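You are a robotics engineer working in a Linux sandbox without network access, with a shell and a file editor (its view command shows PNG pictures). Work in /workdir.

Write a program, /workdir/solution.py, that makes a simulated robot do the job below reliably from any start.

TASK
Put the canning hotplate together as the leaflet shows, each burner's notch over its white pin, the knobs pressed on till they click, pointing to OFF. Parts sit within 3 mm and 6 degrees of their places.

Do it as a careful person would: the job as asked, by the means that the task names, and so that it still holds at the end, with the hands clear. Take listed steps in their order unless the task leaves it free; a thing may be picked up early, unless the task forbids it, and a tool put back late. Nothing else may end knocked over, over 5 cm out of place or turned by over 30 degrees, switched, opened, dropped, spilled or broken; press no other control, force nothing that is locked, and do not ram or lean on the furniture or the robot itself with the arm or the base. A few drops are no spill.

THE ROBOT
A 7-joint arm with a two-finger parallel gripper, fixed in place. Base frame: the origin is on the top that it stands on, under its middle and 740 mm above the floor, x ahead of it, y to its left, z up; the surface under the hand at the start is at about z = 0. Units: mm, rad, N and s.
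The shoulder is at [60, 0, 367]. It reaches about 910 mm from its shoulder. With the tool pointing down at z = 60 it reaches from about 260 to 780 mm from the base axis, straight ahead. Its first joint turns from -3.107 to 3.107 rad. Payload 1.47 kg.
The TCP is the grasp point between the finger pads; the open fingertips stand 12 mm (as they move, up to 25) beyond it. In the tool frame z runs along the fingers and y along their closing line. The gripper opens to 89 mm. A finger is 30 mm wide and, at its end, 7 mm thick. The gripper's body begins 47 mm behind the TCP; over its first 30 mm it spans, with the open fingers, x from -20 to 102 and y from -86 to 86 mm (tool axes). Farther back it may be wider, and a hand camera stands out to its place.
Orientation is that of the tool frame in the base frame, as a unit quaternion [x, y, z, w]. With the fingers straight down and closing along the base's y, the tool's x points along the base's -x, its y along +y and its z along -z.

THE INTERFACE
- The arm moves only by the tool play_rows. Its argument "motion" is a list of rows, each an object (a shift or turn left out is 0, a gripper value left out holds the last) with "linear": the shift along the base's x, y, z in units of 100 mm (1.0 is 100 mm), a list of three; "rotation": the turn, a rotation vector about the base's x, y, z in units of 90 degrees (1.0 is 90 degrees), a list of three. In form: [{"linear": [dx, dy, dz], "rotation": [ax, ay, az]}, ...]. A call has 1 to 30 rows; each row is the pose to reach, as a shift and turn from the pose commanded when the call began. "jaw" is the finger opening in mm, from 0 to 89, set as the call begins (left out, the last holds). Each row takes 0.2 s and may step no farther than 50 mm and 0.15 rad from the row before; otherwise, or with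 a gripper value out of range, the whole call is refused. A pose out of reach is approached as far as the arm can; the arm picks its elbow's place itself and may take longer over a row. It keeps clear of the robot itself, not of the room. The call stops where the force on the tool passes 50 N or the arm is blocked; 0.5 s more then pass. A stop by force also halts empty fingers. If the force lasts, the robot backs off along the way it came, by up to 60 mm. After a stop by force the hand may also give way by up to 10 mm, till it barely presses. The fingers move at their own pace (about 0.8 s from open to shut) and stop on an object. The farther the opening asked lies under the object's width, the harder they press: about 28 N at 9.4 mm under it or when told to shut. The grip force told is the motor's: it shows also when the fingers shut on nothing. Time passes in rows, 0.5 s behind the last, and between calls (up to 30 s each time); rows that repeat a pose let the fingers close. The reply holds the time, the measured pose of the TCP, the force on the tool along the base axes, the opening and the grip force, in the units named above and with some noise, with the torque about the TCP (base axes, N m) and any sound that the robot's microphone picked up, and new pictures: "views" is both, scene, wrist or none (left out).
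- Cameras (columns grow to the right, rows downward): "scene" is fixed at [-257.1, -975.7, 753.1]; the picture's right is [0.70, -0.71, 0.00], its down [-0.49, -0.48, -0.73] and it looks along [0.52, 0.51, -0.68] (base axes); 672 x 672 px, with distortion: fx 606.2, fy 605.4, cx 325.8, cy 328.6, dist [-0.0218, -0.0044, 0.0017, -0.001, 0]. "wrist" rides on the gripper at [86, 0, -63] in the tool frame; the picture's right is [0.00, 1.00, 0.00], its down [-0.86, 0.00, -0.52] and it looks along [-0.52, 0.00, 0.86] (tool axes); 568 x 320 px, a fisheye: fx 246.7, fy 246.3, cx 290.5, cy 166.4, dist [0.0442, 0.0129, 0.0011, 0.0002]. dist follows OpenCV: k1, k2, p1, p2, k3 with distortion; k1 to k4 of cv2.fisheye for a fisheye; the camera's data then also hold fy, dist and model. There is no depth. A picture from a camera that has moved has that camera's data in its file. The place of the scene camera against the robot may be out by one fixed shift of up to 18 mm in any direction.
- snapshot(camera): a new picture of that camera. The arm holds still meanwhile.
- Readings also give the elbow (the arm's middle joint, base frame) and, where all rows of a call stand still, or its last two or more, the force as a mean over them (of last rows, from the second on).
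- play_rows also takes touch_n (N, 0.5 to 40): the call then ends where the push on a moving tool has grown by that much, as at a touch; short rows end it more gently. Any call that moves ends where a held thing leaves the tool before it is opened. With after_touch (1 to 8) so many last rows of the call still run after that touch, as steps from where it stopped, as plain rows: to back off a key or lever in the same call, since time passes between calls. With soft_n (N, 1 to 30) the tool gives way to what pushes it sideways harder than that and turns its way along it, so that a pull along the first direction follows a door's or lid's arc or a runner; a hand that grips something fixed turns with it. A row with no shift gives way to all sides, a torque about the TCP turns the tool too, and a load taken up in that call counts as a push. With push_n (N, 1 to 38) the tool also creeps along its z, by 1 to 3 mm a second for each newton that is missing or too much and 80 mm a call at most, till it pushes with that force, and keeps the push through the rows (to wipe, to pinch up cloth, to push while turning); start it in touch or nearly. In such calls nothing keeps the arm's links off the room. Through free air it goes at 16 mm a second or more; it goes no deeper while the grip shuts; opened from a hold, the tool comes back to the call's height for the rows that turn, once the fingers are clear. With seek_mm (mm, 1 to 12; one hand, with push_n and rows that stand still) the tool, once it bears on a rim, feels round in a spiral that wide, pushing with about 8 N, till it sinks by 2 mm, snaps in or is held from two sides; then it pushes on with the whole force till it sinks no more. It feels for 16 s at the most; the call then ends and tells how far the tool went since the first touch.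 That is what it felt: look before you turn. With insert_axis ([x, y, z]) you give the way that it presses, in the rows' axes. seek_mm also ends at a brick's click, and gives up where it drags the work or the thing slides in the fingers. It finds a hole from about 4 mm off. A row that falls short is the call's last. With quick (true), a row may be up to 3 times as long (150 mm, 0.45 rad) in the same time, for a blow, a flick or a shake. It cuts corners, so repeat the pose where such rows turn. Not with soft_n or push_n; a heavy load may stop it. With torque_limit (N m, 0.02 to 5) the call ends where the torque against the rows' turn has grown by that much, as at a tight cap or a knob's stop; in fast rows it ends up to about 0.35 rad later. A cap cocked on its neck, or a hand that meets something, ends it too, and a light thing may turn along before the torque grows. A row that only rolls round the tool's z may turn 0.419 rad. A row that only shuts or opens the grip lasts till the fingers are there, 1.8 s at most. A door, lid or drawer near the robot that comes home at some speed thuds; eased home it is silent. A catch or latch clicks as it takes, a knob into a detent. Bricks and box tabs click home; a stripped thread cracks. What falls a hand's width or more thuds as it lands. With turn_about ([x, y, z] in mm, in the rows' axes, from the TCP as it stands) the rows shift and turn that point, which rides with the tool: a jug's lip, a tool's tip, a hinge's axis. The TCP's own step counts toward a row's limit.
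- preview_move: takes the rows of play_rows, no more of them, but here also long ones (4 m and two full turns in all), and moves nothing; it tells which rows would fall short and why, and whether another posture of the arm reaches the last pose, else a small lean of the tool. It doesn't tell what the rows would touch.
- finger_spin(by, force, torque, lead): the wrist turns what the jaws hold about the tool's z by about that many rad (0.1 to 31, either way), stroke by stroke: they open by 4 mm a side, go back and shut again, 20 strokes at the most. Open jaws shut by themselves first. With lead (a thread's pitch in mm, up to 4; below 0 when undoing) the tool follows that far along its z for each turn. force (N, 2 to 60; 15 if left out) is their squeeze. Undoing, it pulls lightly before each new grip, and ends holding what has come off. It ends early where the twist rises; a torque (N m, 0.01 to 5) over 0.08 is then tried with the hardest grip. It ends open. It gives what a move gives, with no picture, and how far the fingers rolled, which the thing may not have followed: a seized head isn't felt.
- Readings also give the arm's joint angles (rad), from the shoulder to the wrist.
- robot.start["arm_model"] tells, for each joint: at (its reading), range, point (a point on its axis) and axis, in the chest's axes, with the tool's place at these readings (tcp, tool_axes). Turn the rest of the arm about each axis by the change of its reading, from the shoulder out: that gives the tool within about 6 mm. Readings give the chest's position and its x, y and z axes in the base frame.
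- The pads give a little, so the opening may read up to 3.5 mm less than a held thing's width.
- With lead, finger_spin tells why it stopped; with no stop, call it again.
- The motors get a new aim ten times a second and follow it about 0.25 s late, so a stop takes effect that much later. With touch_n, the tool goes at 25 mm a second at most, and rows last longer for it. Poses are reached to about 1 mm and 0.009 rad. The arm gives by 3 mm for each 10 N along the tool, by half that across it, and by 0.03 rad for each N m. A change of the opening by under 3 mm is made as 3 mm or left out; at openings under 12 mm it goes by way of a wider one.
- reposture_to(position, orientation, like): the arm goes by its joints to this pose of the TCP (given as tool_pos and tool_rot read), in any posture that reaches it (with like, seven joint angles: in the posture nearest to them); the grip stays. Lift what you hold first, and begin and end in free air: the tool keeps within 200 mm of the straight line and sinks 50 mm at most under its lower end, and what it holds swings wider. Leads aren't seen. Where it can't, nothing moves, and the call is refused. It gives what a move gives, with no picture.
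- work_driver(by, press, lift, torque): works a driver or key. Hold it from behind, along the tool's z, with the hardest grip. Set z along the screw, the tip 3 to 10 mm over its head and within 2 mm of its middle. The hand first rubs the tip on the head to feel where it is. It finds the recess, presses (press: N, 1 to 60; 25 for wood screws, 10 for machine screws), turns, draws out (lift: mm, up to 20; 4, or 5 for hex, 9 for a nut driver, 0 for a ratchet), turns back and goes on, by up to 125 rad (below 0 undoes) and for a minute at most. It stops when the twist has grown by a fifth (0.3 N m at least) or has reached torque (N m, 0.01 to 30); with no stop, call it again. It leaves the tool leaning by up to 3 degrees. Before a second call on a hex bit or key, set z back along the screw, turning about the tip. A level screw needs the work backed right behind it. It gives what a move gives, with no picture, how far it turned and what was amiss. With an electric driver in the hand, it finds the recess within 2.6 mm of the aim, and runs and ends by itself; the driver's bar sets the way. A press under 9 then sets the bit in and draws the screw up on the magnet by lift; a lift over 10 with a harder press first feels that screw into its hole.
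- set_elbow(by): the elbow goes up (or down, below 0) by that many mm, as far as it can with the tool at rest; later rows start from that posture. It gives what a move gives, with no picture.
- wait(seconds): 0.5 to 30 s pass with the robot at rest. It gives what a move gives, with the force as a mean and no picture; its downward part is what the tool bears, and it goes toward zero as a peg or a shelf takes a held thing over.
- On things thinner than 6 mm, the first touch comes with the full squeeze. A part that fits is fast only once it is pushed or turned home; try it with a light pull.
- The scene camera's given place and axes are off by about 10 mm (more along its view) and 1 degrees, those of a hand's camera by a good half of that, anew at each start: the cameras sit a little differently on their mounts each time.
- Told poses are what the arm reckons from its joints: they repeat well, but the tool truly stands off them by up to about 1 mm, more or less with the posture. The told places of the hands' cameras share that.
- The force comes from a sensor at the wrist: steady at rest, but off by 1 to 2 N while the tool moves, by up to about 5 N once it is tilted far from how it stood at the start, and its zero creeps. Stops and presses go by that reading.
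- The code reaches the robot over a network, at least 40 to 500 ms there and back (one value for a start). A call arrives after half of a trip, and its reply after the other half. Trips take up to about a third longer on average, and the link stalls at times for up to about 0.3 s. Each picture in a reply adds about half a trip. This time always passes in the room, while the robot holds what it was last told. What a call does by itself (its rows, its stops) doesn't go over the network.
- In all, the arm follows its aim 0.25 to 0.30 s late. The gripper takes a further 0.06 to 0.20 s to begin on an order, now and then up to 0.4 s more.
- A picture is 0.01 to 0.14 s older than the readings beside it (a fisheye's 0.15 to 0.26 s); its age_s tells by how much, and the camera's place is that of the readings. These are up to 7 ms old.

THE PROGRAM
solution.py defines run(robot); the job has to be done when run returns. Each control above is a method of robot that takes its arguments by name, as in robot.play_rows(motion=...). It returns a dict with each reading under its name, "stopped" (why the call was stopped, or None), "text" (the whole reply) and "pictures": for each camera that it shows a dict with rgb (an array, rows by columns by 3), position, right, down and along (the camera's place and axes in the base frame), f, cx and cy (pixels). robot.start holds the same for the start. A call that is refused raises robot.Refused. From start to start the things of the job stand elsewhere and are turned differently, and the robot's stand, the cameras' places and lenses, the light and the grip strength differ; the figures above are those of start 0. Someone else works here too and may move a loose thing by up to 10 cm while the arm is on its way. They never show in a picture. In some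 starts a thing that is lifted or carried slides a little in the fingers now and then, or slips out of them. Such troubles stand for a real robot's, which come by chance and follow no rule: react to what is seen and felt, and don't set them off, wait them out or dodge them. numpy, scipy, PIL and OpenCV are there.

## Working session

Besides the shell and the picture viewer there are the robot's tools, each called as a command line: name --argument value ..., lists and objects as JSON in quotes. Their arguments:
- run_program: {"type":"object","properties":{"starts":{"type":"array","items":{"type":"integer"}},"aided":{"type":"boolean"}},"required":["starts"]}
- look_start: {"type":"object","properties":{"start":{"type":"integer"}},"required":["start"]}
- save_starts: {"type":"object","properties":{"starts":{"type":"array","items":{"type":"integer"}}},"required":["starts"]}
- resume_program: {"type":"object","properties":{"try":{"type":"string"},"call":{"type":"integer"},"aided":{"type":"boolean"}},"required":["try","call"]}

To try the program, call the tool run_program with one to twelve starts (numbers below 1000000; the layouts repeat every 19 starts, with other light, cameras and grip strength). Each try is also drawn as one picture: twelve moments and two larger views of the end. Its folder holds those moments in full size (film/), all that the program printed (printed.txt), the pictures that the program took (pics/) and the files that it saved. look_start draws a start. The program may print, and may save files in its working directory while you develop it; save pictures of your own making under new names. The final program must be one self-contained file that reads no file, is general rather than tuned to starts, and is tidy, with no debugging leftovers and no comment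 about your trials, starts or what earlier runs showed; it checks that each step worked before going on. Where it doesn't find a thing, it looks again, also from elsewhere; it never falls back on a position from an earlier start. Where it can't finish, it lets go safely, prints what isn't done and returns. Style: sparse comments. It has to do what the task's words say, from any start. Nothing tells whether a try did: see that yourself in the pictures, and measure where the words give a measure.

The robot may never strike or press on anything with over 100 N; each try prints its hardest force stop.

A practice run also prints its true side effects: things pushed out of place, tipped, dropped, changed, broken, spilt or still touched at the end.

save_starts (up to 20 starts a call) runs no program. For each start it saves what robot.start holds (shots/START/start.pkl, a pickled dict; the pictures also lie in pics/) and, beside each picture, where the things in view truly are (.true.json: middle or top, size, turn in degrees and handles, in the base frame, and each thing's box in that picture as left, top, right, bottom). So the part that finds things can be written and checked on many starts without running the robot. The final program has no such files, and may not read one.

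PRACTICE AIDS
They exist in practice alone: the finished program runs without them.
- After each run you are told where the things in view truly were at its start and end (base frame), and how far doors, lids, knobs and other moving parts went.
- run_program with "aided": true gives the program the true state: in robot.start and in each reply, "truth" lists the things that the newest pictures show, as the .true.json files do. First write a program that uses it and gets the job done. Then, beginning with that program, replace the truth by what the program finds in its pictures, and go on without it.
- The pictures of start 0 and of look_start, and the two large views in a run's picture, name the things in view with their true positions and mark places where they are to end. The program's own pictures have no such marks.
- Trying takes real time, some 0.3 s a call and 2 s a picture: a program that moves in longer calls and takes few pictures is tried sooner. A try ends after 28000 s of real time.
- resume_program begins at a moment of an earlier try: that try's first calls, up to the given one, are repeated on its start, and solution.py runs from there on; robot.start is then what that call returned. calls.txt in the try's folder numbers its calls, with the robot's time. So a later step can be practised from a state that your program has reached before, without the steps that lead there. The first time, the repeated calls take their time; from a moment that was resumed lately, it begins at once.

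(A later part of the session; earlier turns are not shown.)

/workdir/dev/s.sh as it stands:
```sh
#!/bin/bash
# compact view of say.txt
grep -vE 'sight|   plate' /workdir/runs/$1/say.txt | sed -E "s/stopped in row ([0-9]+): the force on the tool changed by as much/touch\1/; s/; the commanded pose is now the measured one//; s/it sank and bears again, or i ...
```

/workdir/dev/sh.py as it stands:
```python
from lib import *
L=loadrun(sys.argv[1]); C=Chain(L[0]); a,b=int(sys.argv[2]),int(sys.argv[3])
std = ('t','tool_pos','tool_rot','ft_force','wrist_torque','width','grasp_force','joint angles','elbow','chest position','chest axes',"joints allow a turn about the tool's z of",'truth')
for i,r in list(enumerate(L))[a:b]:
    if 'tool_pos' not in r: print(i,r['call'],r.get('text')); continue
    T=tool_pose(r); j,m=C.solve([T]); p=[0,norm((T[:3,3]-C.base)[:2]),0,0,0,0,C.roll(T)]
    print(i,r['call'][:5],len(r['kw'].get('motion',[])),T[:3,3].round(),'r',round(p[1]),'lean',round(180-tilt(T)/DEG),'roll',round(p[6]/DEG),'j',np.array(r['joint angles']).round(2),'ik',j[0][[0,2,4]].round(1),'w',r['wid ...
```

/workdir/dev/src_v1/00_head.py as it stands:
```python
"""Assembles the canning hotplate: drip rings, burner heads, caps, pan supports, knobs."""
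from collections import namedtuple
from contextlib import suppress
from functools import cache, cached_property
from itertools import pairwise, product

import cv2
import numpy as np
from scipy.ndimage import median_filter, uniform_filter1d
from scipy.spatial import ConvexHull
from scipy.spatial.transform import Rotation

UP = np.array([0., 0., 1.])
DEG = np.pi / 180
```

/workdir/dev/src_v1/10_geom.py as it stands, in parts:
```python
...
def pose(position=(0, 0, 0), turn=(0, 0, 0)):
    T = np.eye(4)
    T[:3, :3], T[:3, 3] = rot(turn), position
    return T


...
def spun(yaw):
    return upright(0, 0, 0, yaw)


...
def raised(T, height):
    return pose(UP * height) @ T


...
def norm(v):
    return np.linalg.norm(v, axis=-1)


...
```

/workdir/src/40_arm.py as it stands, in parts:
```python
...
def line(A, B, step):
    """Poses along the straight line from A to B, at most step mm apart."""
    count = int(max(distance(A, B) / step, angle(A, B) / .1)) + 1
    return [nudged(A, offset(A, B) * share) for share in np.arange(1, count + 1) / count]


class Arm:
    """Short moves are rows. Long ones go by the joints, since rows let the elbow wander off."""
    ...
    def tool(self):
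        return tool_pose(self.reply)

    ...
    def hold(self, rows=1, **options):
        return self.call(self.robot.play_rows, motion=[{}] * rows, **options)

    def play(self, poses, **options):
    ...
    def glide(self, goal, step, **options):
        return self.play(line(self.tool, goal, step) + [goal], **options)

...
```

```bash
cd /workdir; for r in runs/020_* runs/018_*; do echo == $r; dev/s.sh $(basename $r) 250 | awk '/plan .*head/{p=1} /plan .*cap/{p=0} p' | grep -E "plan|hand|down|seek|sits|wide" | grep -v "^$" | cut -c1-200; done | head -190
```

```text
== runs/020_start21
[60 t116] plan large burner head cost 1.1 = 0.5 + 0.0 + 0.6 rolls 35 43 lean 0
[70 t134] hand m 0.90 [0.2 0.6 -0.3 0.1 -0. -0.1] [0.0, 0.2, -1.6] ERR [-1.1 -0.4 -0.2] tilt 1 yaw 0.3
[71 t139] down gap 0.6 [0.4 0.1 0.6 -0. 0.1 -0.1] touch21 [0.4, 0.2, -1.8] [-0.03, 0.06, 0.0]
[74 t142] sits large burner head m 0.86 [0.8 -0.3 -0.5 0.1 -1.1 -0.3] ERR [-1.8 -0.6 -0.9] tilt 0 yaw 0.1
[76 t146] plan small burner head cost 2.0 = 0.0 + 0.6 + 1.2 rolls -31 -122 lean 0
[86 t168] hand m 0.92 [0.2 0.3 -1.1 0.9 0.6 0.] [0.4, 0.6, -1.2] ERR [-1.3 -0. -0.8] tilt 2 yaw 0.4
[87 t173] down gap 0.6 [0. -0.4 0.6 -0.4 0.1 0.1] touch21 [0.9, 0.3, 0.0] [-0.04, 0.11, 0.0]
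[90 t177] sits small burner head m 0.88 [0.4 -0.2 0.1 0. -1.2 0.1] ERR [-1.2 -0.4 -0.4] tilt 0 yaw 0.5
== runs/020_start22
[76 t158] plan large burner head cost 1.2 = 0.6 + 0.0 + 0.6 rolls 19 33 lean 0
[86 t176] wide 0.85 0.88 [1.1 -0.3 -0.9 -0.6 -1. -2.1]
[86 t176] hand m 0.85 [0.6 -0.1 -0.5 -0.3 -0.5 -1.] [-0.2, -0.4, -2.5] ERR [-0.3 0.1 1.2] tilt 0 yaw -0.4
[87 t181] down gap 0.1 [-0.4 -0. 0.1 0. 0. -0.] touch21 [0.0, -0.2, -2.4] [0.02, 0.0, 0.01]
[90 t184] sits large burner head m 0.86 [-0.4 -0.2 -0.4 -0.1 -0.6 0.9] ERR [0.1 1. 0.7] tilt 0 yaw -0.3
[92 t190] plan small burner head cost 3.0 = 0.5 + 1.7 + 0.6 rolls -26 61 lean 0
[102 t207] hand m 0.87 [-0. 0.1 -0.1 0.3 0.4 -0.1] [0.2, -0.2, -1.5] ERR [-0.1 0.9 0.9] tilt 1 yaw -0.4
[103 t212] down gap -0.1 [0.7 -0. -0.1 0. -0.2 0.2] touch21 [0.2, 0.1, 0.2] [0.01, 0.03, 0.0]
[106 t216] sits small burner head m 0.93 [-0.3 -0.4 -0.3 0.2 0.6 0.2] ERR [0.3 0.5 1.3] tilt 0 yaw -0.1
== runs/020_start24
[62 t116] plan large burner head cost 1.1 = 0.5 + 0.0 + 0.6 rolls 35 47 lean 0
[72 t133] wide 0.85 0.88 [0.5 -0.5 0.2 -0.7 -1.1 -1.]
[72 t133] hand m 0.85 [0.1 -0.4 0.4 -0.7 -0.3 -0.5] [-0.1, 0.0, -1.6] ERR [-1.3 0.9 -0.7] tilt 1 yaw 0.4
[73 t137] down gap 7.0 [0.1 0.1 7. 0.1 0.2 -0.] touch14 [-0.2, 0.3, -1.8] [-0.05, -0.04, 0.01]
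[74 t148] seek gap -1.8 ['mean force: [-0.42, -0.53, 5.71]', 'went: [-0.5, -0.6, -1.0]', 'stopped in row 5: sank']
[77 t151] sits large burner head m 0.77 [0.2 0.4 -0.3 1.1 -0.6 1.6] ERR [-0.3 1.1 -0.1] tilt 0 yaw 0.6
[80 t156] plan small burner head cost 2.2 = 1.2 + 0.0 + 0.9 rolls 12 60 lean 12
[91 t174] hand m 0.90 [-0.1 -0.2 0.2 0.4 0.4 0.6] [-0.2, 0.0, -0.8] ERR [-0.2 0.8 -0.] tilt 1 yaw -0.6
[92 t179] down gap 0.2 [0.3 0.2 0.2 -0. -0.1 0.] touch21 [-0.2, 0.1, 0.4] [0.01, -0.03, 0.01]
[95 t183] sits small burner head m 0.95 [0.3 0.2 -0.1 0.7 -1.5 1.9] ERR [0.2 0.4 -0.] tilt 0 yaw 0.8
== runs/020_start25
[62 t129] plan large burner head cost 1.2 = 0.6 + 0.0 + 0.6 rolls 19 32 lean 0
[72 t147] wide 0.83 0.93 [1.3 -0.1 -0.4 -2.4 -1.1 -1.4]
[72 t147] hand m 0.83 [0.7 0.2 0.2 -1.6 -0.2 0.1] [0.1, 0.0, -1.7] ERR [-0.9 -0.4 0.5] tilt 2 yaw 0.7
[73 t152] down gap 0.6 [-0.4 0. 0.6 -0.2 0.3 -0.1] touch20 [0.1, 0.2, -1.8] [-0.04, 0.01, 0.01]
[76 t156] sits large burner head m 0.89 [-0. -0.1 -0.6 -0.6 -0.9 -2.1] ERR [-1. -0.3 -0.4] tilt 0 yaw -1.3
[78 t162] plan small burner head cost 3.7 = 1.6 + 1.1 + 0.9 rolls 51 1 lean 12
[88 t181] hand m 0.93 [-0.3 1. -0.9 -1.3 0.3 -0.5] [0.0, 0.3, -1.0] ERR [-1.8 -0.8 0.3] tilt 2 yaw 0.3
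[89 t186] down gap -0.2 [-0.3 -0.4 -0.2 0. 0.2 0.1] touch21 [-0.2, -0.3, 0.4] [-0.05, 0.07, 0.02]
[92 t190] sits small burner head m 0.89 [-0.8 -0.8 -0.4 -1.4 0.3 -3.4] ERR [-1.2 -1.1 0.] tilt 0 yaw -2.7
== runs/020_start26
[59 t129] plan large burner head cost 1.7 = 0.7 + 0.0 + 0.6 rolls -66 76 lean 0
[69 t150] hand m 0.93 [0.6 0.3 -0.3 0.3 0.2 -0.7] [0.1, -0.1, -2.1] ERR [0.2 0.4 1.] tilt 0 yaw -0.3
[70 t155] down gap 0.4 [0.3 -0.1 0.4 0.1 0.2 -0.] touch21 [0.2, 0.2, -1.8] [-0.03, 0.02, 0.0]
[73 t158] sits large burner head m 0.91 [0.9 0.9 -0.5 -0.4 -1.1 -0.3] ERR [-0.9 -0.7 0.] tilt 0 yaw -0.7
[76 t164] plan small burner head cost 2.1 = 0.5 + 1.0 + 0.6 rolls 56 60 lean 0
[88 t186] wide 0.82 0.85 [0.9 0.5 -0.6 0.5 -0.9 0.2]
[88 t186] hand m 0.82 [0.2 0.3 0. 0.3 -0.1 -0.] [0.0, 0.3, -1.1] ERR [-0.1 -0.7 0.2] tilt 0 yaw 0.4
[89 t192] down gap -0.4 [-0.1 0.6 -0.4 0. 0.4 0.3] touch21 [-0.3, 0.5, 0.0] [-0.06, 0.02, 0.01]
[92 t196] sits small burner head m 0.89 [-0.5 0.5 -0.5 -0.1 0.5 0.3] ERR [0.2 -0.7 -0.4] tilt 0 yaw -0.1
== runs/020_start29
[62 t123] plan large burner head cost 1.3 = 0.5 + 0.0 + 0.6 rolls -36 47 lean 0
[72 t141] hand m 0.93 [-0.2 0.7 -0.2 0.5 0.2 -0.6] [-0.4, 0.0, -2.1] ERR [0. -0.5 0.1] tilt 1 yaw -0.7
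[73 t146] down gap -0.0 [0.4 -0.4 -0. -0.1 -0.3 -0.2] touch21 [-0.2, -0.1, -2.2] [0.02, -0.03, -0.01]
[76 t150] sits large burner head m 0.89 [0.3 -0.2 -0.6 0.2 -0.9 0.2] ERR [-0. -0.8 -0.4] tilt 0 yaw 0.1
[79 t154] plan small burner head cost 2.2 = 1.2 + 0.1 + 0.9 rolls 53 60 lean 12
[90 t172] hand m 0.92 [0.1 0.7 -0. 0.6 -0.2 0.1] [-0.2, 0.1, -1.6] ERR [-0.5 -0.9 0.1] tilt 1 yaw -1.1
[91 t177] down gap 0.3 [0. 0.7 0.3 -0.2 0. -0.] touch22 [-0.2, 0.0, -0.2] [-0.05, -0.01, 0.0]
[94 t181] sits small burner head m 0.93 [-0.5 0.4 -0.2 -0.3 0.1 1.] ERR [0.1 -0.4 -0.2] tilt 0 yaw -0.1
== runs/020_start30
[59 t137] plan large burner head cost 1.1 = 0.5 + 0.1 + 0.6 rolls 39 47 lean 0
[69 t156] hand m 0.85 [0.7 0.5 -0.3 -0.6 0.6 -0.6] [-0.3, -0.4, -2.5] ERR [-0.7 -0.8 -0.1] tilt 1 yaw 0.4
[70 t161] down gap 0.4 [0.3 0.2 0.4 0.2 0.3 0.] touch21 [-0.2, 0.0, -2.4] [0.0, -0.04, -0.01]
[73 t166] sits large burner head m 0.86 [1. 0.2 -1.2 -0. -1.6 -0.7] ERR [-0.9 -0.4 -0.8] tilt 0 yaw -0.7
[85 t193] plan small burner head cost 1.7 = 0.5 + 0.5 + 0.6 rolls 117 61 lean 0
[96 t216] hand m 0.90 [-1.4 0.7 -1. 0.8 2.5 1.] [-0.3, 0.1, -1.7] ERR [-1.3 -0.6 -0.8] tilt 5 yaw -2.0
[97 t221] down gap 6.3 [0.4 -0.1 6.3 -0.1 0.2 0.] touch16 [-1.1, -0.2, -0.2] [0.05, -0.02, -0.02]
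[98 t230] seek gap -3.1 ['mean force: [-1.96, -0.29, 5.6]', 'went: [-3.9, -1.8, -2.5]', 'stopped in row 5: the held thing left the tool']
[101 t234] sits small burner head m 0.12 [2.5 -1.9 -0. -0.3 3.2 -37.8] ERR [-5. -10.1 -12.6] tilt 47 yaw -54.2
[103 t238] sits small burner head m 0.23 [3.7 -4.2 -2.5 -0.1 4.6 3.3] ERR [-6.6 -8. -15.2] tilt 47 yaw -12.8
[105 t244] sits small burner head m 0.12 [0.6 -1. 1.8 -0.4 -0. 7.6] ERR [-2.7 -11.2 -10.9] tilt 47 yaw -8.5
[107 t247] plan small burner head cost 1.1 = 0.5 + 0.0 + 0.6 rolls -91 -119 lean 0
[121 t275] plan small burner head cost 1.2 = 0.5 + 0.0 + 0.6 rolls -77 -119 lean 0
[135 t307] plan small burner head cost 1.3 = 1.0 + 0.0 + 0.2 rolls -65 -119 lean 0
== runs/020_start31
[56 t110] plan large burner head cost 1.2 = 0.6 + 0.0 + 0.6 rolls 9 4 lean 0
[66 t128] hand m 0.88 [0.7 0.4 0. 0.4 0.6 -0.8] [-0.1, 0.1, -2.0] ERR [0.7 -1. -0.1] tilt 2 yaw -0.5
[67 t131] down gap 6.7 [-0.1 0.4 6.7 0.2 0.2 -0.] touch15 [0.1, 0.2, -1.9] [-0.04, 0.01, 0.01]
[68 t139] seek gap -1.6 ['mean force: [-0.94, 0.55, 5.64]', 'went: [-0.4, 0.9, -1.0]', 'stopped in row 5: sank']
[71 t143] sits large burner head m 0.84 [0.7 -0.7 -0.3 0.2 -2.2 0.8] ERR [0.6 -0.2 -0.8] tilt 0 yaw 0.4
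[74 t147] plan small burner head cost 1.4 = 0.5 + 0.3 + 0.6 rolls 20 43 lean 0
[84 t162] hand m 0.87 [0.3 0.7 -0.2 0.5 0.1 0.1] [-0.1, 0.2, -0.7] ERR [0.7 -1.2 -0.3] tilt 1 yaw -0.4
[85 t166] down gap 7.4 [-0.1 0.4 7.4 0. 0. -0.2] touch15 [0.0, 0.1, -0.7] [-0.02, -0.01, 0.0]
[86 t184] seek gap -2.8 ['mean force: [-0.27, -0.53, 6.64]', 'went: [0.3, -0.4, -2.5]']
[89 t188] sits small burner head m 0.91 [-1. 0. -0.3 -0.5 0.5 -0.5] ERR [1.5 -0.5 -0.3] tilt 0 yaw -0.1
== runs/020_start32
[63 t129] plan large burner head cost 1.2 = 0.5 + 0.0 + 0.6 rolls 31 30 lean 0
[73 t145] hand m 0.90 [0.6 0.4 -0.9 0.4 0.3 0.8] [0.2, -0.1, -1.8] ERR [-0.4 -1. -0.6] tilt 1 yaw 0.8
[74 t150] down gap 0.5 [-0.3 0.2 0.5 0.1 0.2 -0.1] touch21 [0.1, -0.1, -2.0] [0.01, 0.02, 0.01]
[77 t154] sits large burner head m 0.86 [0.3 0.4 -0.8 -0.3 -1. -1.2] ERR [-0.5 -0.2 -0.5] tilt 0 yaw -0.4
[79 t157] plan small burner head cost 2.2 = 1.2 + 0.0 + 0.9 rolls 29 52 lean 12
[90 t174] hand m 0.97 [0.2 0.5 -0.4 -0.2 -0.1 -0.7] [0.0, -0.4, -1.2] ERR [-0.2 -1.2 0.] tilt 0 yaw 0.1
[91 t179] down gap 0.3 [-0.4 0.4 0.3 0.3 -0.2 -0.1] touch21 [0.3, -0.6, -0.1] [0.07, 0.01, 0.0]
[94 t183] sits small burner head m 0.89 [-0.6 -0.2 -0.3 -0.1 -0.4 0.] ERR [-0.3 -0.4 -0.7] tilt 0 yaw -0.2
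== runs/020_start37
[63 t131] plan large burner head cost 1.2 = 0.6 + 0.0 + 0.6 rolls 20 29 lean 0
[73 t148] wide 0.83 0.90 [0.5 -0.5 -1.3 -1.2 -0.1 -1.5]
[73 t148] hand m 0.83 [-0.2 -0.3 -0.7 -0.9 0.7 -0.4] [-0.7, -0.1, -2.5] ERR [-0. 0.5 -0.1] tilt 2 yaw 1.0
[74 t153] down gap 0.5 [-0.4 -0.3 0.5 0.4 0.1 0.4] touch21 [-0.5, 0.0, -2.3] [-0.02, -0.07, 0.0]
[77 t156] sits large burner head m 0.86 [0.4 -0.3 -0.5 0.4 -1. 0.2] ERR [-0.1 -0.3 -0.9] tilt 0 yaw 0.8
[80 t161] plan small burner head cost 2.0 = 0.5 + 0.6 + 0.6 rolls 31 -122 lean 0
[91 t179] hand m 0.95 [0.1 -0.3 -1.9 0.2 0.6 0.1] [-0.6, 0.1, -1.6] ERR [-0.1 0. 0.2] tilt 0 yaw -0.2
[92 t184] down gap 0.3 [-0. 0.6 0.3 -0.1 0.2 -0.4] touch21 [-0.8, 0.3, 0.1] [-0.01, -0.09, -0.01]
[95 t188] sits small burner head m 0.86 [-0. 0.7 0.3 0. -1.3 -0.6] ERR [-0.3 0.3 -0.6] tilt 0 yaw 0.0
== runs/018_start14
[60 t125] plan large burner head cost 2.0 = 1.3 + 0.0 + 0.2 rolls -65 107 lean 0
[69 t145] hand m 0.90 [-1.1 -0.4 0.3 -0.4 0.1 -1.4] [-0.2, -0.1, -1.6] ERR [1.5 -0.3 -0.2] tilt 1 yaw 0.4
[70 t151] down gap -0.2 [-0.9 -0. -0.2 0.2 0.3 0.2] touch21 [-0.2, 0.0, -1.6] [0.0, -0.04, 0.0]
[73 t155] sits large burner head m 0.96 [-0.3 0.2 -0.1 -0.3 0.3 -1.6] ERR [0.5 -0.5 0.1] tilt 0 yaw -1.6
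[76 t159] plan small burner head cost 2.1 = 0.5 + 0.9 + 0.6 rolls 2 61 lean 0
[85 t179] hand m 0.89 [-0.2 -0.4 -0.3 -0.9 1.4 0.1] [0.0, -0.2, -1.2] ERR [0.2 -0.4 0.1] tilt 3 yaw 0.9
[86 t185] down gap -0.8 [-0.7 0.1 -0.8 0.3 0.3 -0.] touch22 [-0.1, 0.3, 0.8] [-0.02, 0.04, 0.01]
[89 t189] sits small burner head m 0.93 [-0.9 -0.1 0. -0.4 0.4 -0.9] ERR [0.4 -0.8 -0.1] tilt 0 yaw 0.1
== runs/018_start15
[61 t141] plan large burner head cost 1.5 = 0.8 + 0.0 + 0.6 rolls 71 107 lean 0
[70 t159] hand m 0.95 [-0. -0.1 -0. -0.6 1.3 -1.7] [0.4, 0.7, -2.0] ERR [-0.9 -1.2 -0.7] tilt 2 yaw -0.4
[71 t164] down gap -0.2 [-0.1 0.6 -0.2 0.2 0. 0.] touch22 [0.1, 0.6, -1.9] [-0.09, 0.02, 0.01]
[74 t168] sits large burner head m 0.93 [-0.5 0.6 -0.3 -0.2 -0.4 -1.5] ERR [-1.4 -1.4 -0.3] tilt 0 yaw -2.2
[87 t197] plan small burner head cost 2.4 = 0.8 + 0.7 + 0.6 rolls 126 1 lean 0
[96 t215] hand m 0.90 [0.5 0.5 -0.8 -0.2 -0.2 1.4] [0.4, 0.6, -1.5] ERR [-1.5 -0.2 0.] tilt 1 yaw 2.0
[97 t220] down gap 0.4 [-0.1 0.4 0.4 0. 0. 0.1] touch21 [0.3, 1.0, 0.3] [-0.12, 0.03, 0.0]
[100 t224] sits small burner head m 0.91 [0.5 0.3 -0.1 -0.1 0.1 -3.9] ERR [-1.1 -0.7 -0.] tilt 0 yaw -1.6
== runs/018_start16
[62 t143] plan large burner head cost 1.4 = 0.5 + 0.0 + 0.6 rolls 3 -133 lean 0
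[71 t164] hand m 0.93 [-0.6 0.5 -0.3 0.7 -0.1 0.1] [-0.1, -0.1, -2.3] ERR [-0.1 -0.8 -0.3] tilt 1 yaw -0.1
[72 t169] down gap 0.3 [0.1 -0. 0.3 0.4 -0.1 0.] touch20 [-0.2, -0.2, -2.1] [0.03, -0.01, 0.0]
[75 t173] sits large burner head m 0.89 [-0.8 -0.2 -0.5 -0.5 0. 0.4] ERR [-0.1 -0.4 -1.2] tilt 0 yaw 0.2
[78 t178] plan small burner head cost 3.0 = 1.4 + 0.1 + 1.0 rolls 47 -149 lean 12
[87 t199] hand m 0.90 [0.7 0.2 -1.1 0.3 -0.8 -0.2] [-0.2, 0.4, -2.0] ERR [0.1 -0.5 -0.5] tilt 1 yaw -0.3
[88 t204] down gap -0.0 [0.2 0.2 -0. 0.2 0.5 0.] touch21 [-0.1, 0.5, -0.7] [-0.12, -0.07, -0.01]
[91 t209] sits small burner head m 0.96 [1.1 0.1 0. 0.1 -0.2 -0.2] ERR [-0.9 -0.7 -0.6] tilt 0 yaw -0.3
== runs/018_start9
[56 t113] plan large burner head cost 1.1 = 0.5 + 0.0 + 0.6 rolls 34 47 lean 0
[65 t130] hand m 0.93 [-0.2 0.1 -0.1 -1.2 0.6 0.6] [-0.4, 0.0, -2.0] ERR [1. -1.4 -2.] tilt 2 yaw 1.5
[66 t134] down gap 0.2 [-0.1 -0.1 0.2 0. 0.1 0.2] touch20 [-0.1, -0.2, -2.2] [0.02, -0.01, 0.0]
[69 t138] sits large burner head m 0.79 [0.3 -0.2 -0.6 -0.3 -0.5 -2.2] ERR [0.9 -1.4 -2.1] tilt 0 yaw -0.3
[71 t142] plan small burner head cost 2.8 = 1.6 + 0.1 + 0.9 rolls 45 120 lean 12
[80 t161] hand m 0.88 [-1. 0.8 0.3 0.1 -0.3 -0.6] [0.0, 0.2, -1.5] ERR [0.8 -1.7 -1.5] tilt 1 yaw -1.0
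[81 t166] down gap 0.2 [0.1 0. 0.2 0. 0. 0.1] touch20 [0.2, -0.1, 0.2] [-0.01, -0.01, 0.01]
[84 t170] sits small burner head m 0.84 [1.6 0.4 -0.2 1.7 -1.6 3.] ERR [0.6 -0.8 -2.1] tilt 0 yaw 1.9
```

```bash
cd /workdir; cat src/00_head.py src/10_geom.py src/20_view.py src/25_room.py src/40_arm.py | grep -v '# DEV$' > dev/armlib.py; cat dev/armlib.py > solution.py; cat >> solution.py <<'EOF'

def run(robot):
    np.set_printoptions(precision=1, suppress=True, linewidth=200)
    arm = Arm(robot); T0 = arm.tool
    def head():
        c = [t for t in arm.reply.get('truth', []) if 'head' in t['name']]
        t = min(c, key=lambda t: norm(np.array(t['centre']) - T0[:3, 3]))
        return t['centre'], t['yaw'], t['tilt']
    arm.hold(views='wrist'); print(T0[:3,3], head(), [(t['name'], t['centre'], t['yaw']) for t in arm.reply['truth'] if 'head' not in t['name'] and 'cap' not in t['name']])
    for dx, dy, yaw in [(0,0,y) for y in (0, 1.5, -1.5, 3, -3, 4.5, -4.5, 6, -6, 8, -8)] + [(.8,0,0),(-.8,0,0),(0,.8,0),(0,-.8,0)]:
        G = pose((dx, dy, 0)) @ T0 @ spun(-yaw * DEG)
        arm.glide(raised(arm.tool, T0[2,3] + 2 - arm.tool[2,3]), 3)
        s = arm.play([raised(G, 2)] * 2 + line(raised(G, 2), raised(G, -3.5), .6), touch_n=2, views='wrist')
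        print(dx, dy, yaw, (arm.tool - T0)[:3,3], (s or '')[:30], arm.reply['ft_force'], arm.reply['wrist_torque'], head())
EOF
grep -n "" runs/020_start31/calls.txt | sed -n 64,70p
```

```text
64:64 125.1 s reposture_to
65:65 126.8 s reposture_to
66:66 127.7 s play_rows
67:67 131.4 s play_rows
68:68 139.2 s play_rows
69:69 140.2 s play_rows
70:70 141.9 s play_rows
```

resume_program --try "runs/020_start31" --call 67 --aided true

```text
start 31: the program ran to its end; ended at 187 s after 31 calls; force stops 0; side effects: large head is still touched; picture: runs/022_start31/film.png
truly, at the start (base frame, mm): canning hotplate middle [332.0, -187.0, 40.0], turned -91.0 degrees; drip ring middle [237.0, 205.0, 16.0], turned -90.0 degrees; large burner head middle [335.0, -430.0, 19.0], turned -125.0 degrees; large burner cap middle [430.0, 70.0, 16.0], turned -90.0 degrees; pan support middle [484.0, 214.0, 28.0], turned -95.0 degrees; drip ring middle [183.0, -576.0, 16.0], turned 48.0 degrees; small burner head middle [335.0, 70.0, 19.0], turned -55.0 degrees; small burner cap middle [430.0, -430.0, 16.0], turned -90.0 degrees; pan support middle [438.0, -589.0, 28.0], turned -121.0 degrees; canning hotplate knob middle [230.0, 70.0, 21.0], turned -50.0 degrees; canning hotplate knob middle [222.0, -438.0, 21.0], turned 157.0 degrees; second burner board middle [325.0, -515.0, 4.0], turned -90.0 degrees; canning hotplate leaflet middle [585.0, -157.0, 133.0], turned -91.0 degrees
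truly, at the end (base frame, mm): canning hotplate middle [332.0, -187.0, 40.0], turned -91.0 degrees; drip ring middle [353.0, -102.0, 66.0], turned -166.0 degrees; large burner head middle [353.0, -102.0, 79.0], turned -90.0 degrees; large burner cap middle [430.0, 70.0, 16.0], turned -90.0 degrees; pan support middle [484.0, 214.0, 28.0], turned -95.0 degrees; drip ring middle [351.0, -274.0, 66.0], turned 78.0 degrees; small burner head middle [335.0, 70.0, 19.0], turned -55.0 degrees; small burner cap middle [430.0, -430.0, 16.0], turned -90.0 degrees; pan support middle [438.0, -589.0, 28.0], turned -121.0 degrees; canning hotplate knob middle [230.0, 70.0, 21.0], turned -50.0 degrees; canning hotplate knob middle [222.0, -438.0, 21.0], turned 157.0 degrees; canning hotplate leaflet middle [585.0, -157.0, 133.0], turned -91.0 degrees; burner board middle [325.0, 155.0, 4.0], turned -90.0 degrees; second burner board middle [325.0, -515.0, 4.0], turned -90.0 degrees
[ 354.7 -101.9  103.6] ([353.0, -102.0, 78.0], -90.0, 1) [('canning hotplate', [332.0, -187.0, 40.0], -91.0), ('drip ring', [353.0, -102.0, 66.0], -166.0), ('pan support', [484.0, 214.0, 28.0], -95.0), ('drip ring', [351.0, -274.0, 66.0], 78.0), ('pan support', [438.0, -589.0, 28.0], -121.0), ('canning hotplate knob', [230.0, 70.0, 21.0], -50.0), ('canning hotplate knob', [222.0, -438.0, 21.0], 157.0), ('canning hotplate leaflet', [585.0, -157.0, 133.0], -91.0), ('burner board', [325.0, 155.0, 4.0], -90.0), ('second burner board', [325.0, -515.0, 4.0], -90.0)]
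0 0 0 [-0.6  0.1 -3. ]  [0.0, 0.1, -1.6] [-0.03, 0.01, 0.0] ([353.0, -101.0, 75.0], -90.0, 1)
0 0 1.5 [ 0.  -0.2  0.9] stopped in row 8: the force on [0.1, -0.1, -1.6] [0.01, 0.02, 0.0] ([353.0, -102.0, 79.0], -89.0, 1)
0 0 -1.5 [ 0.1  0.  -3.6]  [0.1, 0.1, -1.5] [-0.03, 0.01, 0.0] ([353.0, -102.0, 75.0], -91.0, 1)
0 0 3 [ 1.2 -0.1  1.4] stopped in row 7: the force on [-0.1, 0.2, -1.8] [-0.04, -0.02, 0.0] ([354.0, -102.0, 80.0], -88.0, 1)
0 0 -3 [-0.7 -0.2 -3.5]  [-0.1, 0.1, -1.6] [-0.02, -0.02, 0.0] ([352.0, -102.0, 75.0], -93.0, 1)
0 0 4.5 [0.  0.7 1.6] stopped in row 7: the force on [0.1, 0.1, -1.6] [-0.03, 0.02, 0.0] ([353.0, -101.0, 80.0], -86.0, 0)
0 0 -4.5 [ 0.  -0.8  0.9] stopped in row 7: the force on [-0.1, 0.3, -1.5] [-0.05, -0.01, 0.0] ([353.0, -102.0, 79.0], -95.0, 0)
0 0 6 [-0.8  0.4  1.6] stopped in row 6: the force on [0.0, 0.0, -1.4] [0.0, -0.01, 0.0] ([352.0, -101.0, 80.0], -84.0, 1)
0 0 -6 [ 0.  -0.6  1.1] stopped in row 8: the force on [0.1, -0.2, -1.6] [0.02, 0.02, 0.0] ([353.0, -102.0, 79.0], -96.0, 1)
0 0 8 [0.5 0.7 1.6] stopped in row 6: the force on [0.0, 0.2, -1.6] [-0.03, 0.0, 0.0] ([353.0, -101.0, 80.0], -83.0, 2)
0 0 -8 [-0.6 -0.4  0.9] stopped in row 7: the force on [0.0, 0.0, -1.6] [0.0, 0.0, 0.0] ([352.0, -102.0, 79.0], -98.0, 3)
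0.8 0 0 [ 1.1 -0.1 -2.9]  [0.0, 0.3, -1.7] [-0.04, 0.01, 0.0] ([354.0, -102.0, 75.0], -90.0, 3)
-0.8 0 0 [-0.4  0.   0.2] stopped in row 9: the force on [0.1, 0.0, -1.6] [-0.01, 0.02, 0.0] ([352.0, -101.0, 79.0], -90.0, 2)
0 0.8 0 [ 0.1  0.9 -3.6]  [0.2, -0.6, -1.5] [0.07, -0.01, 0.0] ([353.0, -101.0, 75.0], -90.0, 2)
0 -0.8 0 [-0.1 -0.8  0.8] stopped in row 8: the force on [-0.1, 0.1, -1.8] [-0.02, -0.02, 0.0] ([353.0, -102.0, 79.0], -90.0, 3)
```

```bash
cd /workdir; grep -l "slipped" runs/*/say.txt; dev/s.sh 020_start32 220 | sed -n '/plan large burner cap/,/plan small burner cap/p'; cd dev; python3 sh.py 020_start32 99 110 | cut -c1-260
```

```text
runs/016_start0/say.txt
runs/018_start16/say.txt
runs/020_start32/say.txt
[98 t189] plan large burner cap cost 0.8 = 0.0 + 0.2 + 0.6 rolls 130 135 lean 0
[103 t195] take large burner cap [407.2 30.3 7.7] tilt 1.0 m 0.91 n 3 moved [0.5 0.2 1.6 0.8 -2.7 -0.] ERR [0. -0.6 -0.3] tilt 0
[106 t201] shut 57.3 26.7 None [0.3 -0.3 0.1 0. 0.1 -0.5] [0.4, 0.5, 0.9]
[107 t202] TROUBLE the large burner cap slipped out of the fingers
[113 t213] sits small burner head m 0.91 [0.2 1. 0.2 0.6 -0.3 -0.1] ERR [-0.7 -1.3 -0.3] tilt 0 yaw -0.4
[115 t216] sits large burner head m 0.95 [-0.2 0.8 -0.2 0.9 -0.1 -0.5] ERR [0. -0.3 -0.6] tilt 0 yaw 0.2
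[120 t228] plan large burner cap cost 0.9 = 0.0 + 0.3 + 0.6 rolls 130 135 lean 0
[126 t240] take large burner cap [406.7 29.8 8.] tilt 0.6 m 0.00 n 2 moved [0. 0. 0. 0. -0. 0.] ERR [84.7 -22.1 -0.] tilt 0
[126 t240] TROUBLE the large burner cap has moved
[130 t245] plan large burner cap cost 0.7 = 0.2 + 0.0 + 0.4 rolls 4 0 lean 12
[133 t251] take large burner cap [322.3 51.8 8.3] tilt 0.2 m 0.81 n 3 moved [-0.1 0.1 0.4 0.8 0.7 0.] ERR [0.3 -0.1 0.3] tilt 0
[136 t256] shut 57.3 26.6 None [0.5 -0.2 -0.5 0.1 0. -0.] [-0.1, 0.0, 0.1]
[140 t262] wide 0.52 0.52 [0.1 -0.7 -1.1 0. -1.9 -0.]
[140 t262] hand m 0.52 [0.1 -0.8 -0.5 -0.1 -0.6 0.] [-0.2, -0.1, -1.9] ERR [0.5 -1.5 0.8] tilt 0
[141 t266] down gap 3.8 [0.2 0.1 3.8 -0.2 -0.4 0.3] touch14 [-0.3, 0.3, -1.9] [-0.03, -0.04, 0.0]
[142 t274] seek gap -0.3 ['mean force: [0.22, -0.54, 5.67]', 'went: [1.0, -2.1, -0.8]', 'stopped in row 5: sank']
[145 t278] sits large burner cap m 0.68 [0.3 -1.4 1.8 -4.2 5.7 0.] ERR [-0.2 -1.1 1.5] tilt 0
[147 t282] sits large burner cap m 0.60 [0.4 -0.4 2.1 1.4 6.5 0.] ERR [0.4 -1. 1.8] tilt 0
[149 t287] sits large burner cap m 0.79 [1.5 -0.7 0.3 -0.3 0.2 -0.] ERR [0.3 -1.1 -0.1] tilt 0
[152 t291] plan small burner cap cost 0.6 = 0.0 + 0.0 + 0.5 rolls -79 -83 lean 0
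99 play_ 1 [395.  12. 136.] r 335 lean 12 roll 48 j [ 0.1  -0.06 -0.06  2.82  0.56  0.29 -1.37] ik [ 0.1 -0.   0.6] w 72.0 [0.8, -0.1, 0.3] ['mean force: [0.59, 0.09, 0.26]']
100 repos 0 [343.  24. 136.] r 284 lean 6 roll 88 j [ 0.11 -0.2  -0.05  2.94  0.25  0.37 -1.8 ] ik [ 0.1 -0.1  0.2] w 72.0 [0.1, 0.4, -0.5] []
101 repos 0 [409.  32. 136.] r 351 lean 2 roll 130 j [ 0.14  0.03 -0.04  2.65 -0.05  0.5  -2.21] ik [ 0.1 -0.  -0.1] w 72.0 [0.3, 0.1, 0.3] []
102 repos 0 [410.  32.  74.] r 351 lean 3 roll 130 j [ 0.13  0.26 -0.04  2.64 -0.06  0.28 -2.2 ] ik [ 0.1 -0.  -0.1] w 72.0 [0.4, 0.0, 0.2] []
103 play_ 1 [409.  32.  74.] r 351 lean 2 roll 130 j [ 0.13  0.26 -0.04  2.64 -0.06  0.28 -2.2 ] ik [ 0.1 -0.  -0.1] w 72.0 [0.3, -0.2, 0.3] ['mean force: [0.21, -0.12, 0.26]']
104 play_ 10 [406.  30.  35.] r 348 lean 1 roll 130 j [ 0.09  0.4  -0.01  2.66 -0.04  0.06 -2.24] ik [ 0.1 -0.  -0. ] w 72.0 [0.3, 0.0, 0.2] []
105 play_ 1 [406.  30.  35.] r 348 lean 1 roll 130 j [ 0.09  0.4  -0.01  2.66 -0.04  0.06 -2.24] ik [ 0.1 -0.  -0. ] w 57.3 [1.3, 0.5, 0.7] ['mean force: [0.8, 0.11, 0.46]']
106 play_ 1 [406.  31.  35.] r 348 lean 1 roll 130 j [ 0.11  0.4  -0.02  2.66 -0.04  0.07 -2.23] ik [ 0.1 -0.  -0. ] w 57.3 [0.4, 0.5, 0.9] ['mean force: [0.78, 0.49, 0.77]']
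107 play_ 4 [406.  31.  51.] r 348 lean 1 roll 130 j [ 0.11  0.34 -0.02  2.67 -0.04  0.12 -2.23] ik [ 0.1 -0.  -0. ] w 41.6 [0.1, -0.1, 0.3] ['stopped in row 4: the held thing left the tool; the commanded pose is now the measured one']
108 play_ 1 [406.  31.  51.] r 348 lean 1 roll 130 j [ 0.11  0.34 -0.02  2.67 -0.04  0.12 -2.23] ik [ 0.1 -0.  -0. ] w 70.1 [0.1, -0.1, 0.3] ['mean force: [0.15, -0.06, 0.42]']
109 play_ 5 [405.  32.  90.] r 347 lean 1 roll 130 j [ 0.09  0.18 -0.    2.7  -0.04  0.26 -2.23] ik [ 0.1 -0.  -0. ] w 70.1 [0.4, -0.4, 0.1] []
```

```bash
cd /workdir; cat dev/lib.py dev/sh.py dev/t10.py
```

```text
import glob, pickle, sys, numpy as np, cv2
def source(upto='99'):
    return ''.join(open(f).read() for f in sorted(glob.glob('/workdir/src/*.py')) if f.split('/')[-1][:2] <= upto)
exec(compile(source(), 'all', 'exec'))
np.set_printoptions(precision=2, suppress=True, linewidth=200)
M17 = pose([1.53,3.4,-.52], np.radians([.59,-.37,-.07]))
def rd(path): return pickle.load(open('/workdir/runs/'+path+'.pkl','rb'))
def overlay(view, shape, T, size=480, half=None, reach=2, others=(), gamma=.8, label=''):
    f = find_edges(view, shape, T, reach, others)
    allp = view.project(apply(T, shape.edges(apply(inv(T), view.eye))[0]))
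    allp = allp[view.framed(allp,0)] if view.framed(allp,0).any() else np.array([[284,160.]])
    c = (allp.min(0)+allp.max(0))/2; half = half or (allp.max(0)-allp.min(0)).max()/2+12
    k = size/(2*half); A = np.array([[k,0,size/2-k*c[0]],[0,k,size/2-k*c[1]]])
    im = cv2.warpAffine(view.image, A, (size,size), flags=cv2.INTER_CUBIC)
    im = np.ascontiguousarray((255*(np.clip(im,0,255)/255)**gamma).astype(np.uint8)[:,:,::-1])
    if len(f[0]):
        px = view.project(apply(T,f[0])); r = misfit(view,T,f)
        for p,n,e,s in zip(px,f[1],r,f[3]):
            q = (A@np.r_[p,1]*16).astype(int)
            cv2.circle(im,tuple(map(int,q)),20,(0,255,0) if abs(e)<1.2 and s>.3 else (0,0,255),-1,cv2.LINE_AA,4)
    cv2.putText(im,label,(4,16),0,.5,(255,0,255),2)
    return im
def grid(ims,cols,out='/workdir/dev/a.png'):
    ims=list(ims)
    while len(ims)%cols: ims.append(np.zeros_like(ims[0]))
    cv2.imwrite(out,np.vstack([np.hstack(ims[i:i+cols]) for i in range(0,len(ims),cols)]))
def loadlog(run):
    d=sorted(glob.glob(f'/workdir/runs/{int(run):03d}_*'))[0]; L=pickle.load(open(d+'/log.pkl','rb'))
    for r in L:
        for p in r['pictures'].values(): p['rgb']=cv2.imdecode(p['rgb'],1)
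    return d,L
def loadrun(name):
    d='/workdir/runs/'+name; L=pickle.load(open(d+'/log.pkl','rb'))
    for r in L:
        for p in r['pictures'].values(): p['rgb']=cv2.imdecode(p['rgb'],1)
    return L
def pics(L): return [(i,r) for i,r in enumerate(L) if 'wrist' in r['pictures']]
def tag(im,s):
    im=np.ascontiguousarray(im[:,:,::-1].astype(np.uint8)); cv2.putText(im,s,(40,16),0,.5,(255,0,255),2); return im
import os
SH={'drip ring':Ring(),'large burner head':Head('large',28),'small burner head':Head('small',22),'large burner cap':Cap('large',29),'small burner cap':Cap('small',23),'pan support':Support(),'canning hotplate knob':Knob()}
def survey_sets():
    H=Hotplate()
    for n in sorted(os.listdir('/workdir/runs')):
        if n[:3] not in ('009','010') or n in ('010_start8','010_start22'): continue
        L=loadrun(n); P=pics(L); plate,mount=pickle.load(open(f'/workdir/runs/{n}/cal.pkl','rb'))
        yield n,plate,[View(r,mount) for i,r in P[-(2 if n[:3]=='009' else 4):]],[t for t in L[0]['truth'] if t['name'] in SH]
def calof(name):
    f=f'/workdir/runs/{name}/cal2.pkl'
    if not os.path.exists(f):
        P=pics(loadrun(name)); H=Hotplate()
        k=[i for i in range(1,8) if find_hotplate(View(P[i][1],np.eye(4)),H) is not None][0]
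        pickle.dump(calibrate(H,find_hotplate(View(P[k][1],np.eye(4)),H),[View(r,np.eye(4)) for i,r in P[k+1:k+7]])[:2],open(f,'wb'))
    return pickle.load(open(f,'rb'))
def true_T(r,shape,near):
    t=min([t for t in r['truth'] if shape.name in t['name']],key=lambda t:norm(np.array(t['centre'])-near))
    return upright(*t['centre'][:2],t['centre'][2]-shape.height/2,(t['yaw']+(-90 if 'head' in t['name'] else 90))*DEG),t
from lib import *
L=loadrun(sys.argv[1]); C=Chain(L[0]); a,b=int(sys.argv[2]),int(sys.argv[3])
std = ('t','tool_pos','tool_rot','ft_force','wrist_torque','width','grasp_force','joint angles','elbow','chest position','chest axes',"joints allow a turn about the tool's z of",'truth')
for i,r in list(enumerate(L))[a:b]:
    if 'tool_pos' not in r: print(i,r['call'],r.get('text')); continue
    T=tool_pose(r); j,m=C.solve([T]); p=[0,norm((T[:3,3]-C.base)[:2]),0,0,0,0,C.roll(T)]
    print(i,r['call'][:5],len(r['kw'].get('motion',[])),T[:3,3].round(),'r',round(p[1]),'lean',round(180-tilt(T)/DEG),'roll',round(p[6]/DEG),'j',np.array(r['joint angles']).round(2),'ik',j[0][[0,2,4]].round(1),'w',r['width'],r['ft_force'],[l[:110] for l in r['text'].split('\n') if l.split(':')[0] not in std and 'pict' not in l and '.png' not in l])
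# offline planner test on all layouts, from the true poses
from lib import *
import lib, json, time
def say(*a):
    if '-v' in sys.argv: print('     ',*a)
    elif a[0]=='plan': OUT.append(a[2].split()[1]+'/'+str(a[-1]))
    else: OUT.append('!'+str(a[0]))
lib.say=say
class R:
    class Refused(Exception): pass
    def set(s,q):
        T=s.C.forward(np.array([q]))[0][0]
        s.r={'tool_pos':T[:3,3],'tool_rot':Rotation.from_matrix(T[:3,:3]).as_quat(),'joint angles':np.array(q),'width':s.w,'stopped':None,'t':0,'text':''}; return s.r
    def reposture_to(s,position,orientation,like):
        s.n+=1; p=s.C.path([np.array(s.r['joint angles']),np.array(like)])[:,:3,3]; u=unit(p[-1]-p[0]); d=p-p[0]
        s.side=max(s.side,norm(d-(d@u)[:,None]*u).max()); s.sink=max(s.sink,min(p[0,2],p[-1,2])-p[:,2].min()); s.top=max(s.top,p[:,2].max())
        return s.set(like)
    def play_rows(s,motion,jaw=None,**k):
        if jaw is not None: s.w=jaw
        T=tool_pose(s.r); row=motion[-1]
        if row and (np.any(row['linear']) or np.any(row['rotation'])):
            T[:3,3]+=np.array(row['linear'])*100; T[:3,:3]=rot(np.array(row['rotation'])*np.pi/2)@T[:3,:3]; q=np.array(s.r['joint angles'])
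            for k in range(30):
                now,p,a=[v[0] for v in s.C.forward(q[None])]
                q=q+.3*np.linalg.pinv(np.c_[np.cross(a,now[:3,3]-p)/300,a].T)@np.r_[(T-now)[:3,3]/300,rotvec(T@inv(now))]
            return s.set(q)
        return s.set(s.r['joint angles'])
def setup(s):
    r=R(); r.start=r.r=pickle.load(open(f'/workdir/shots/{s}/start.pkl','rb')); r.C=Chain(r.start); r.w=89; r.n=r.side=r.sink=r.top=0
    steps=[(x.shape,x.place) for x in leaflet_steps()]; F=Fitter(Arm(r),[sh for sh,_ in steps]); F.view=lambda **k: F.arm.hold(**k)
    tr=json.load(open(f'/workdir/shots/{s}/pics/000_scene.true.json'))['things']
    hp=[t for t in tr if t['name']=='canning hotplate'][0]
    F.arm.glide(raised(F.arm.tool, max(0, 335 - F.arm.tool[2, 3])), 40)
    F.look(r.C.base+around(-45*DEG if s!=4 else 45*DEG,440,60),400,0,24*DEG); OUT.append(f'first({r.n},{r.side:.0f},{r.sink:.0f})')
    F.plate=upright(*hp['centre'][:2],58,(hp['yaw']+90)*DEG)@pose((19.7,0,0))
    for span,roll,lean in ((260, 0, 24), (200, 105, 24), (260, 90, -26), (260, 0, -26), (200, -75, 24), (260, -120, -26)):
        F.look(F.plate[:3,3],span,roll*DEG,lean*DEG)
    for it in F.items:
        c=[t for t in tr if it.shape.name in t['name']]; t=max(c,key=lambda t:t['centre'][1]); tr.remove(t)
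        it.T=upright(*t['centre'][:2],t['centre'][2]-it.shape.height/2,(t['yaw']+(-90 if 'head' in t['name'] else 90))*DEG)
    return F,steps,r
if __name__=='__main__':
  for s in [int(a) for a in sys.argv[1:] if a.isdigit()] or range(19):
    OUT=[]; t0=time.time(); F,steps,r=setup(s); A=F.arm
    for it,(sh,place) in zip(F.items,steps):
        try:
            F.look(it.middle,125+1.3*sh.radius)
            turn,grip,seat=F.plan(it,F.plate@place); A.hold(jaw=sh.width+14)
            F.travel(it.T@turn@grip.entry@pose(-UP*STANDOFF)); A.glide(it.T@turn@grip.entry,5); A.hold(jaw=sh.width); j2=r.r['joint angles'][2]
            F.load,F.held,it.T=it,grip.held,None; A.glide(raised(A.tool,8+sh.sag),6); F.holds=lambda s:True; r.n=r.top=0
            F.carry(raised(seat,sh.drop+HOVER+sh.sag)@grip.held); OUT.append(f'({r.n},{r.top:.0f})')
            A.glide(seat@grip.held,5); it.T=seat; F.let_go(sh)
            if max(abs(j2),abs(r.r['joint angles'][2]))>.6: OUT.append('J2 %.1f %.1f'%(j2,r.r['joint angles'][2]))
        except Trouble as e: OUT.append('!!'+str(e))
        it.T=F.plate@place; it.place=place; F.load=None
    print(s,' '.join(OUT),'side %.0f sink %.0f'%(r.side,r.sink),round(time.time()-t0),flush=True)
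```

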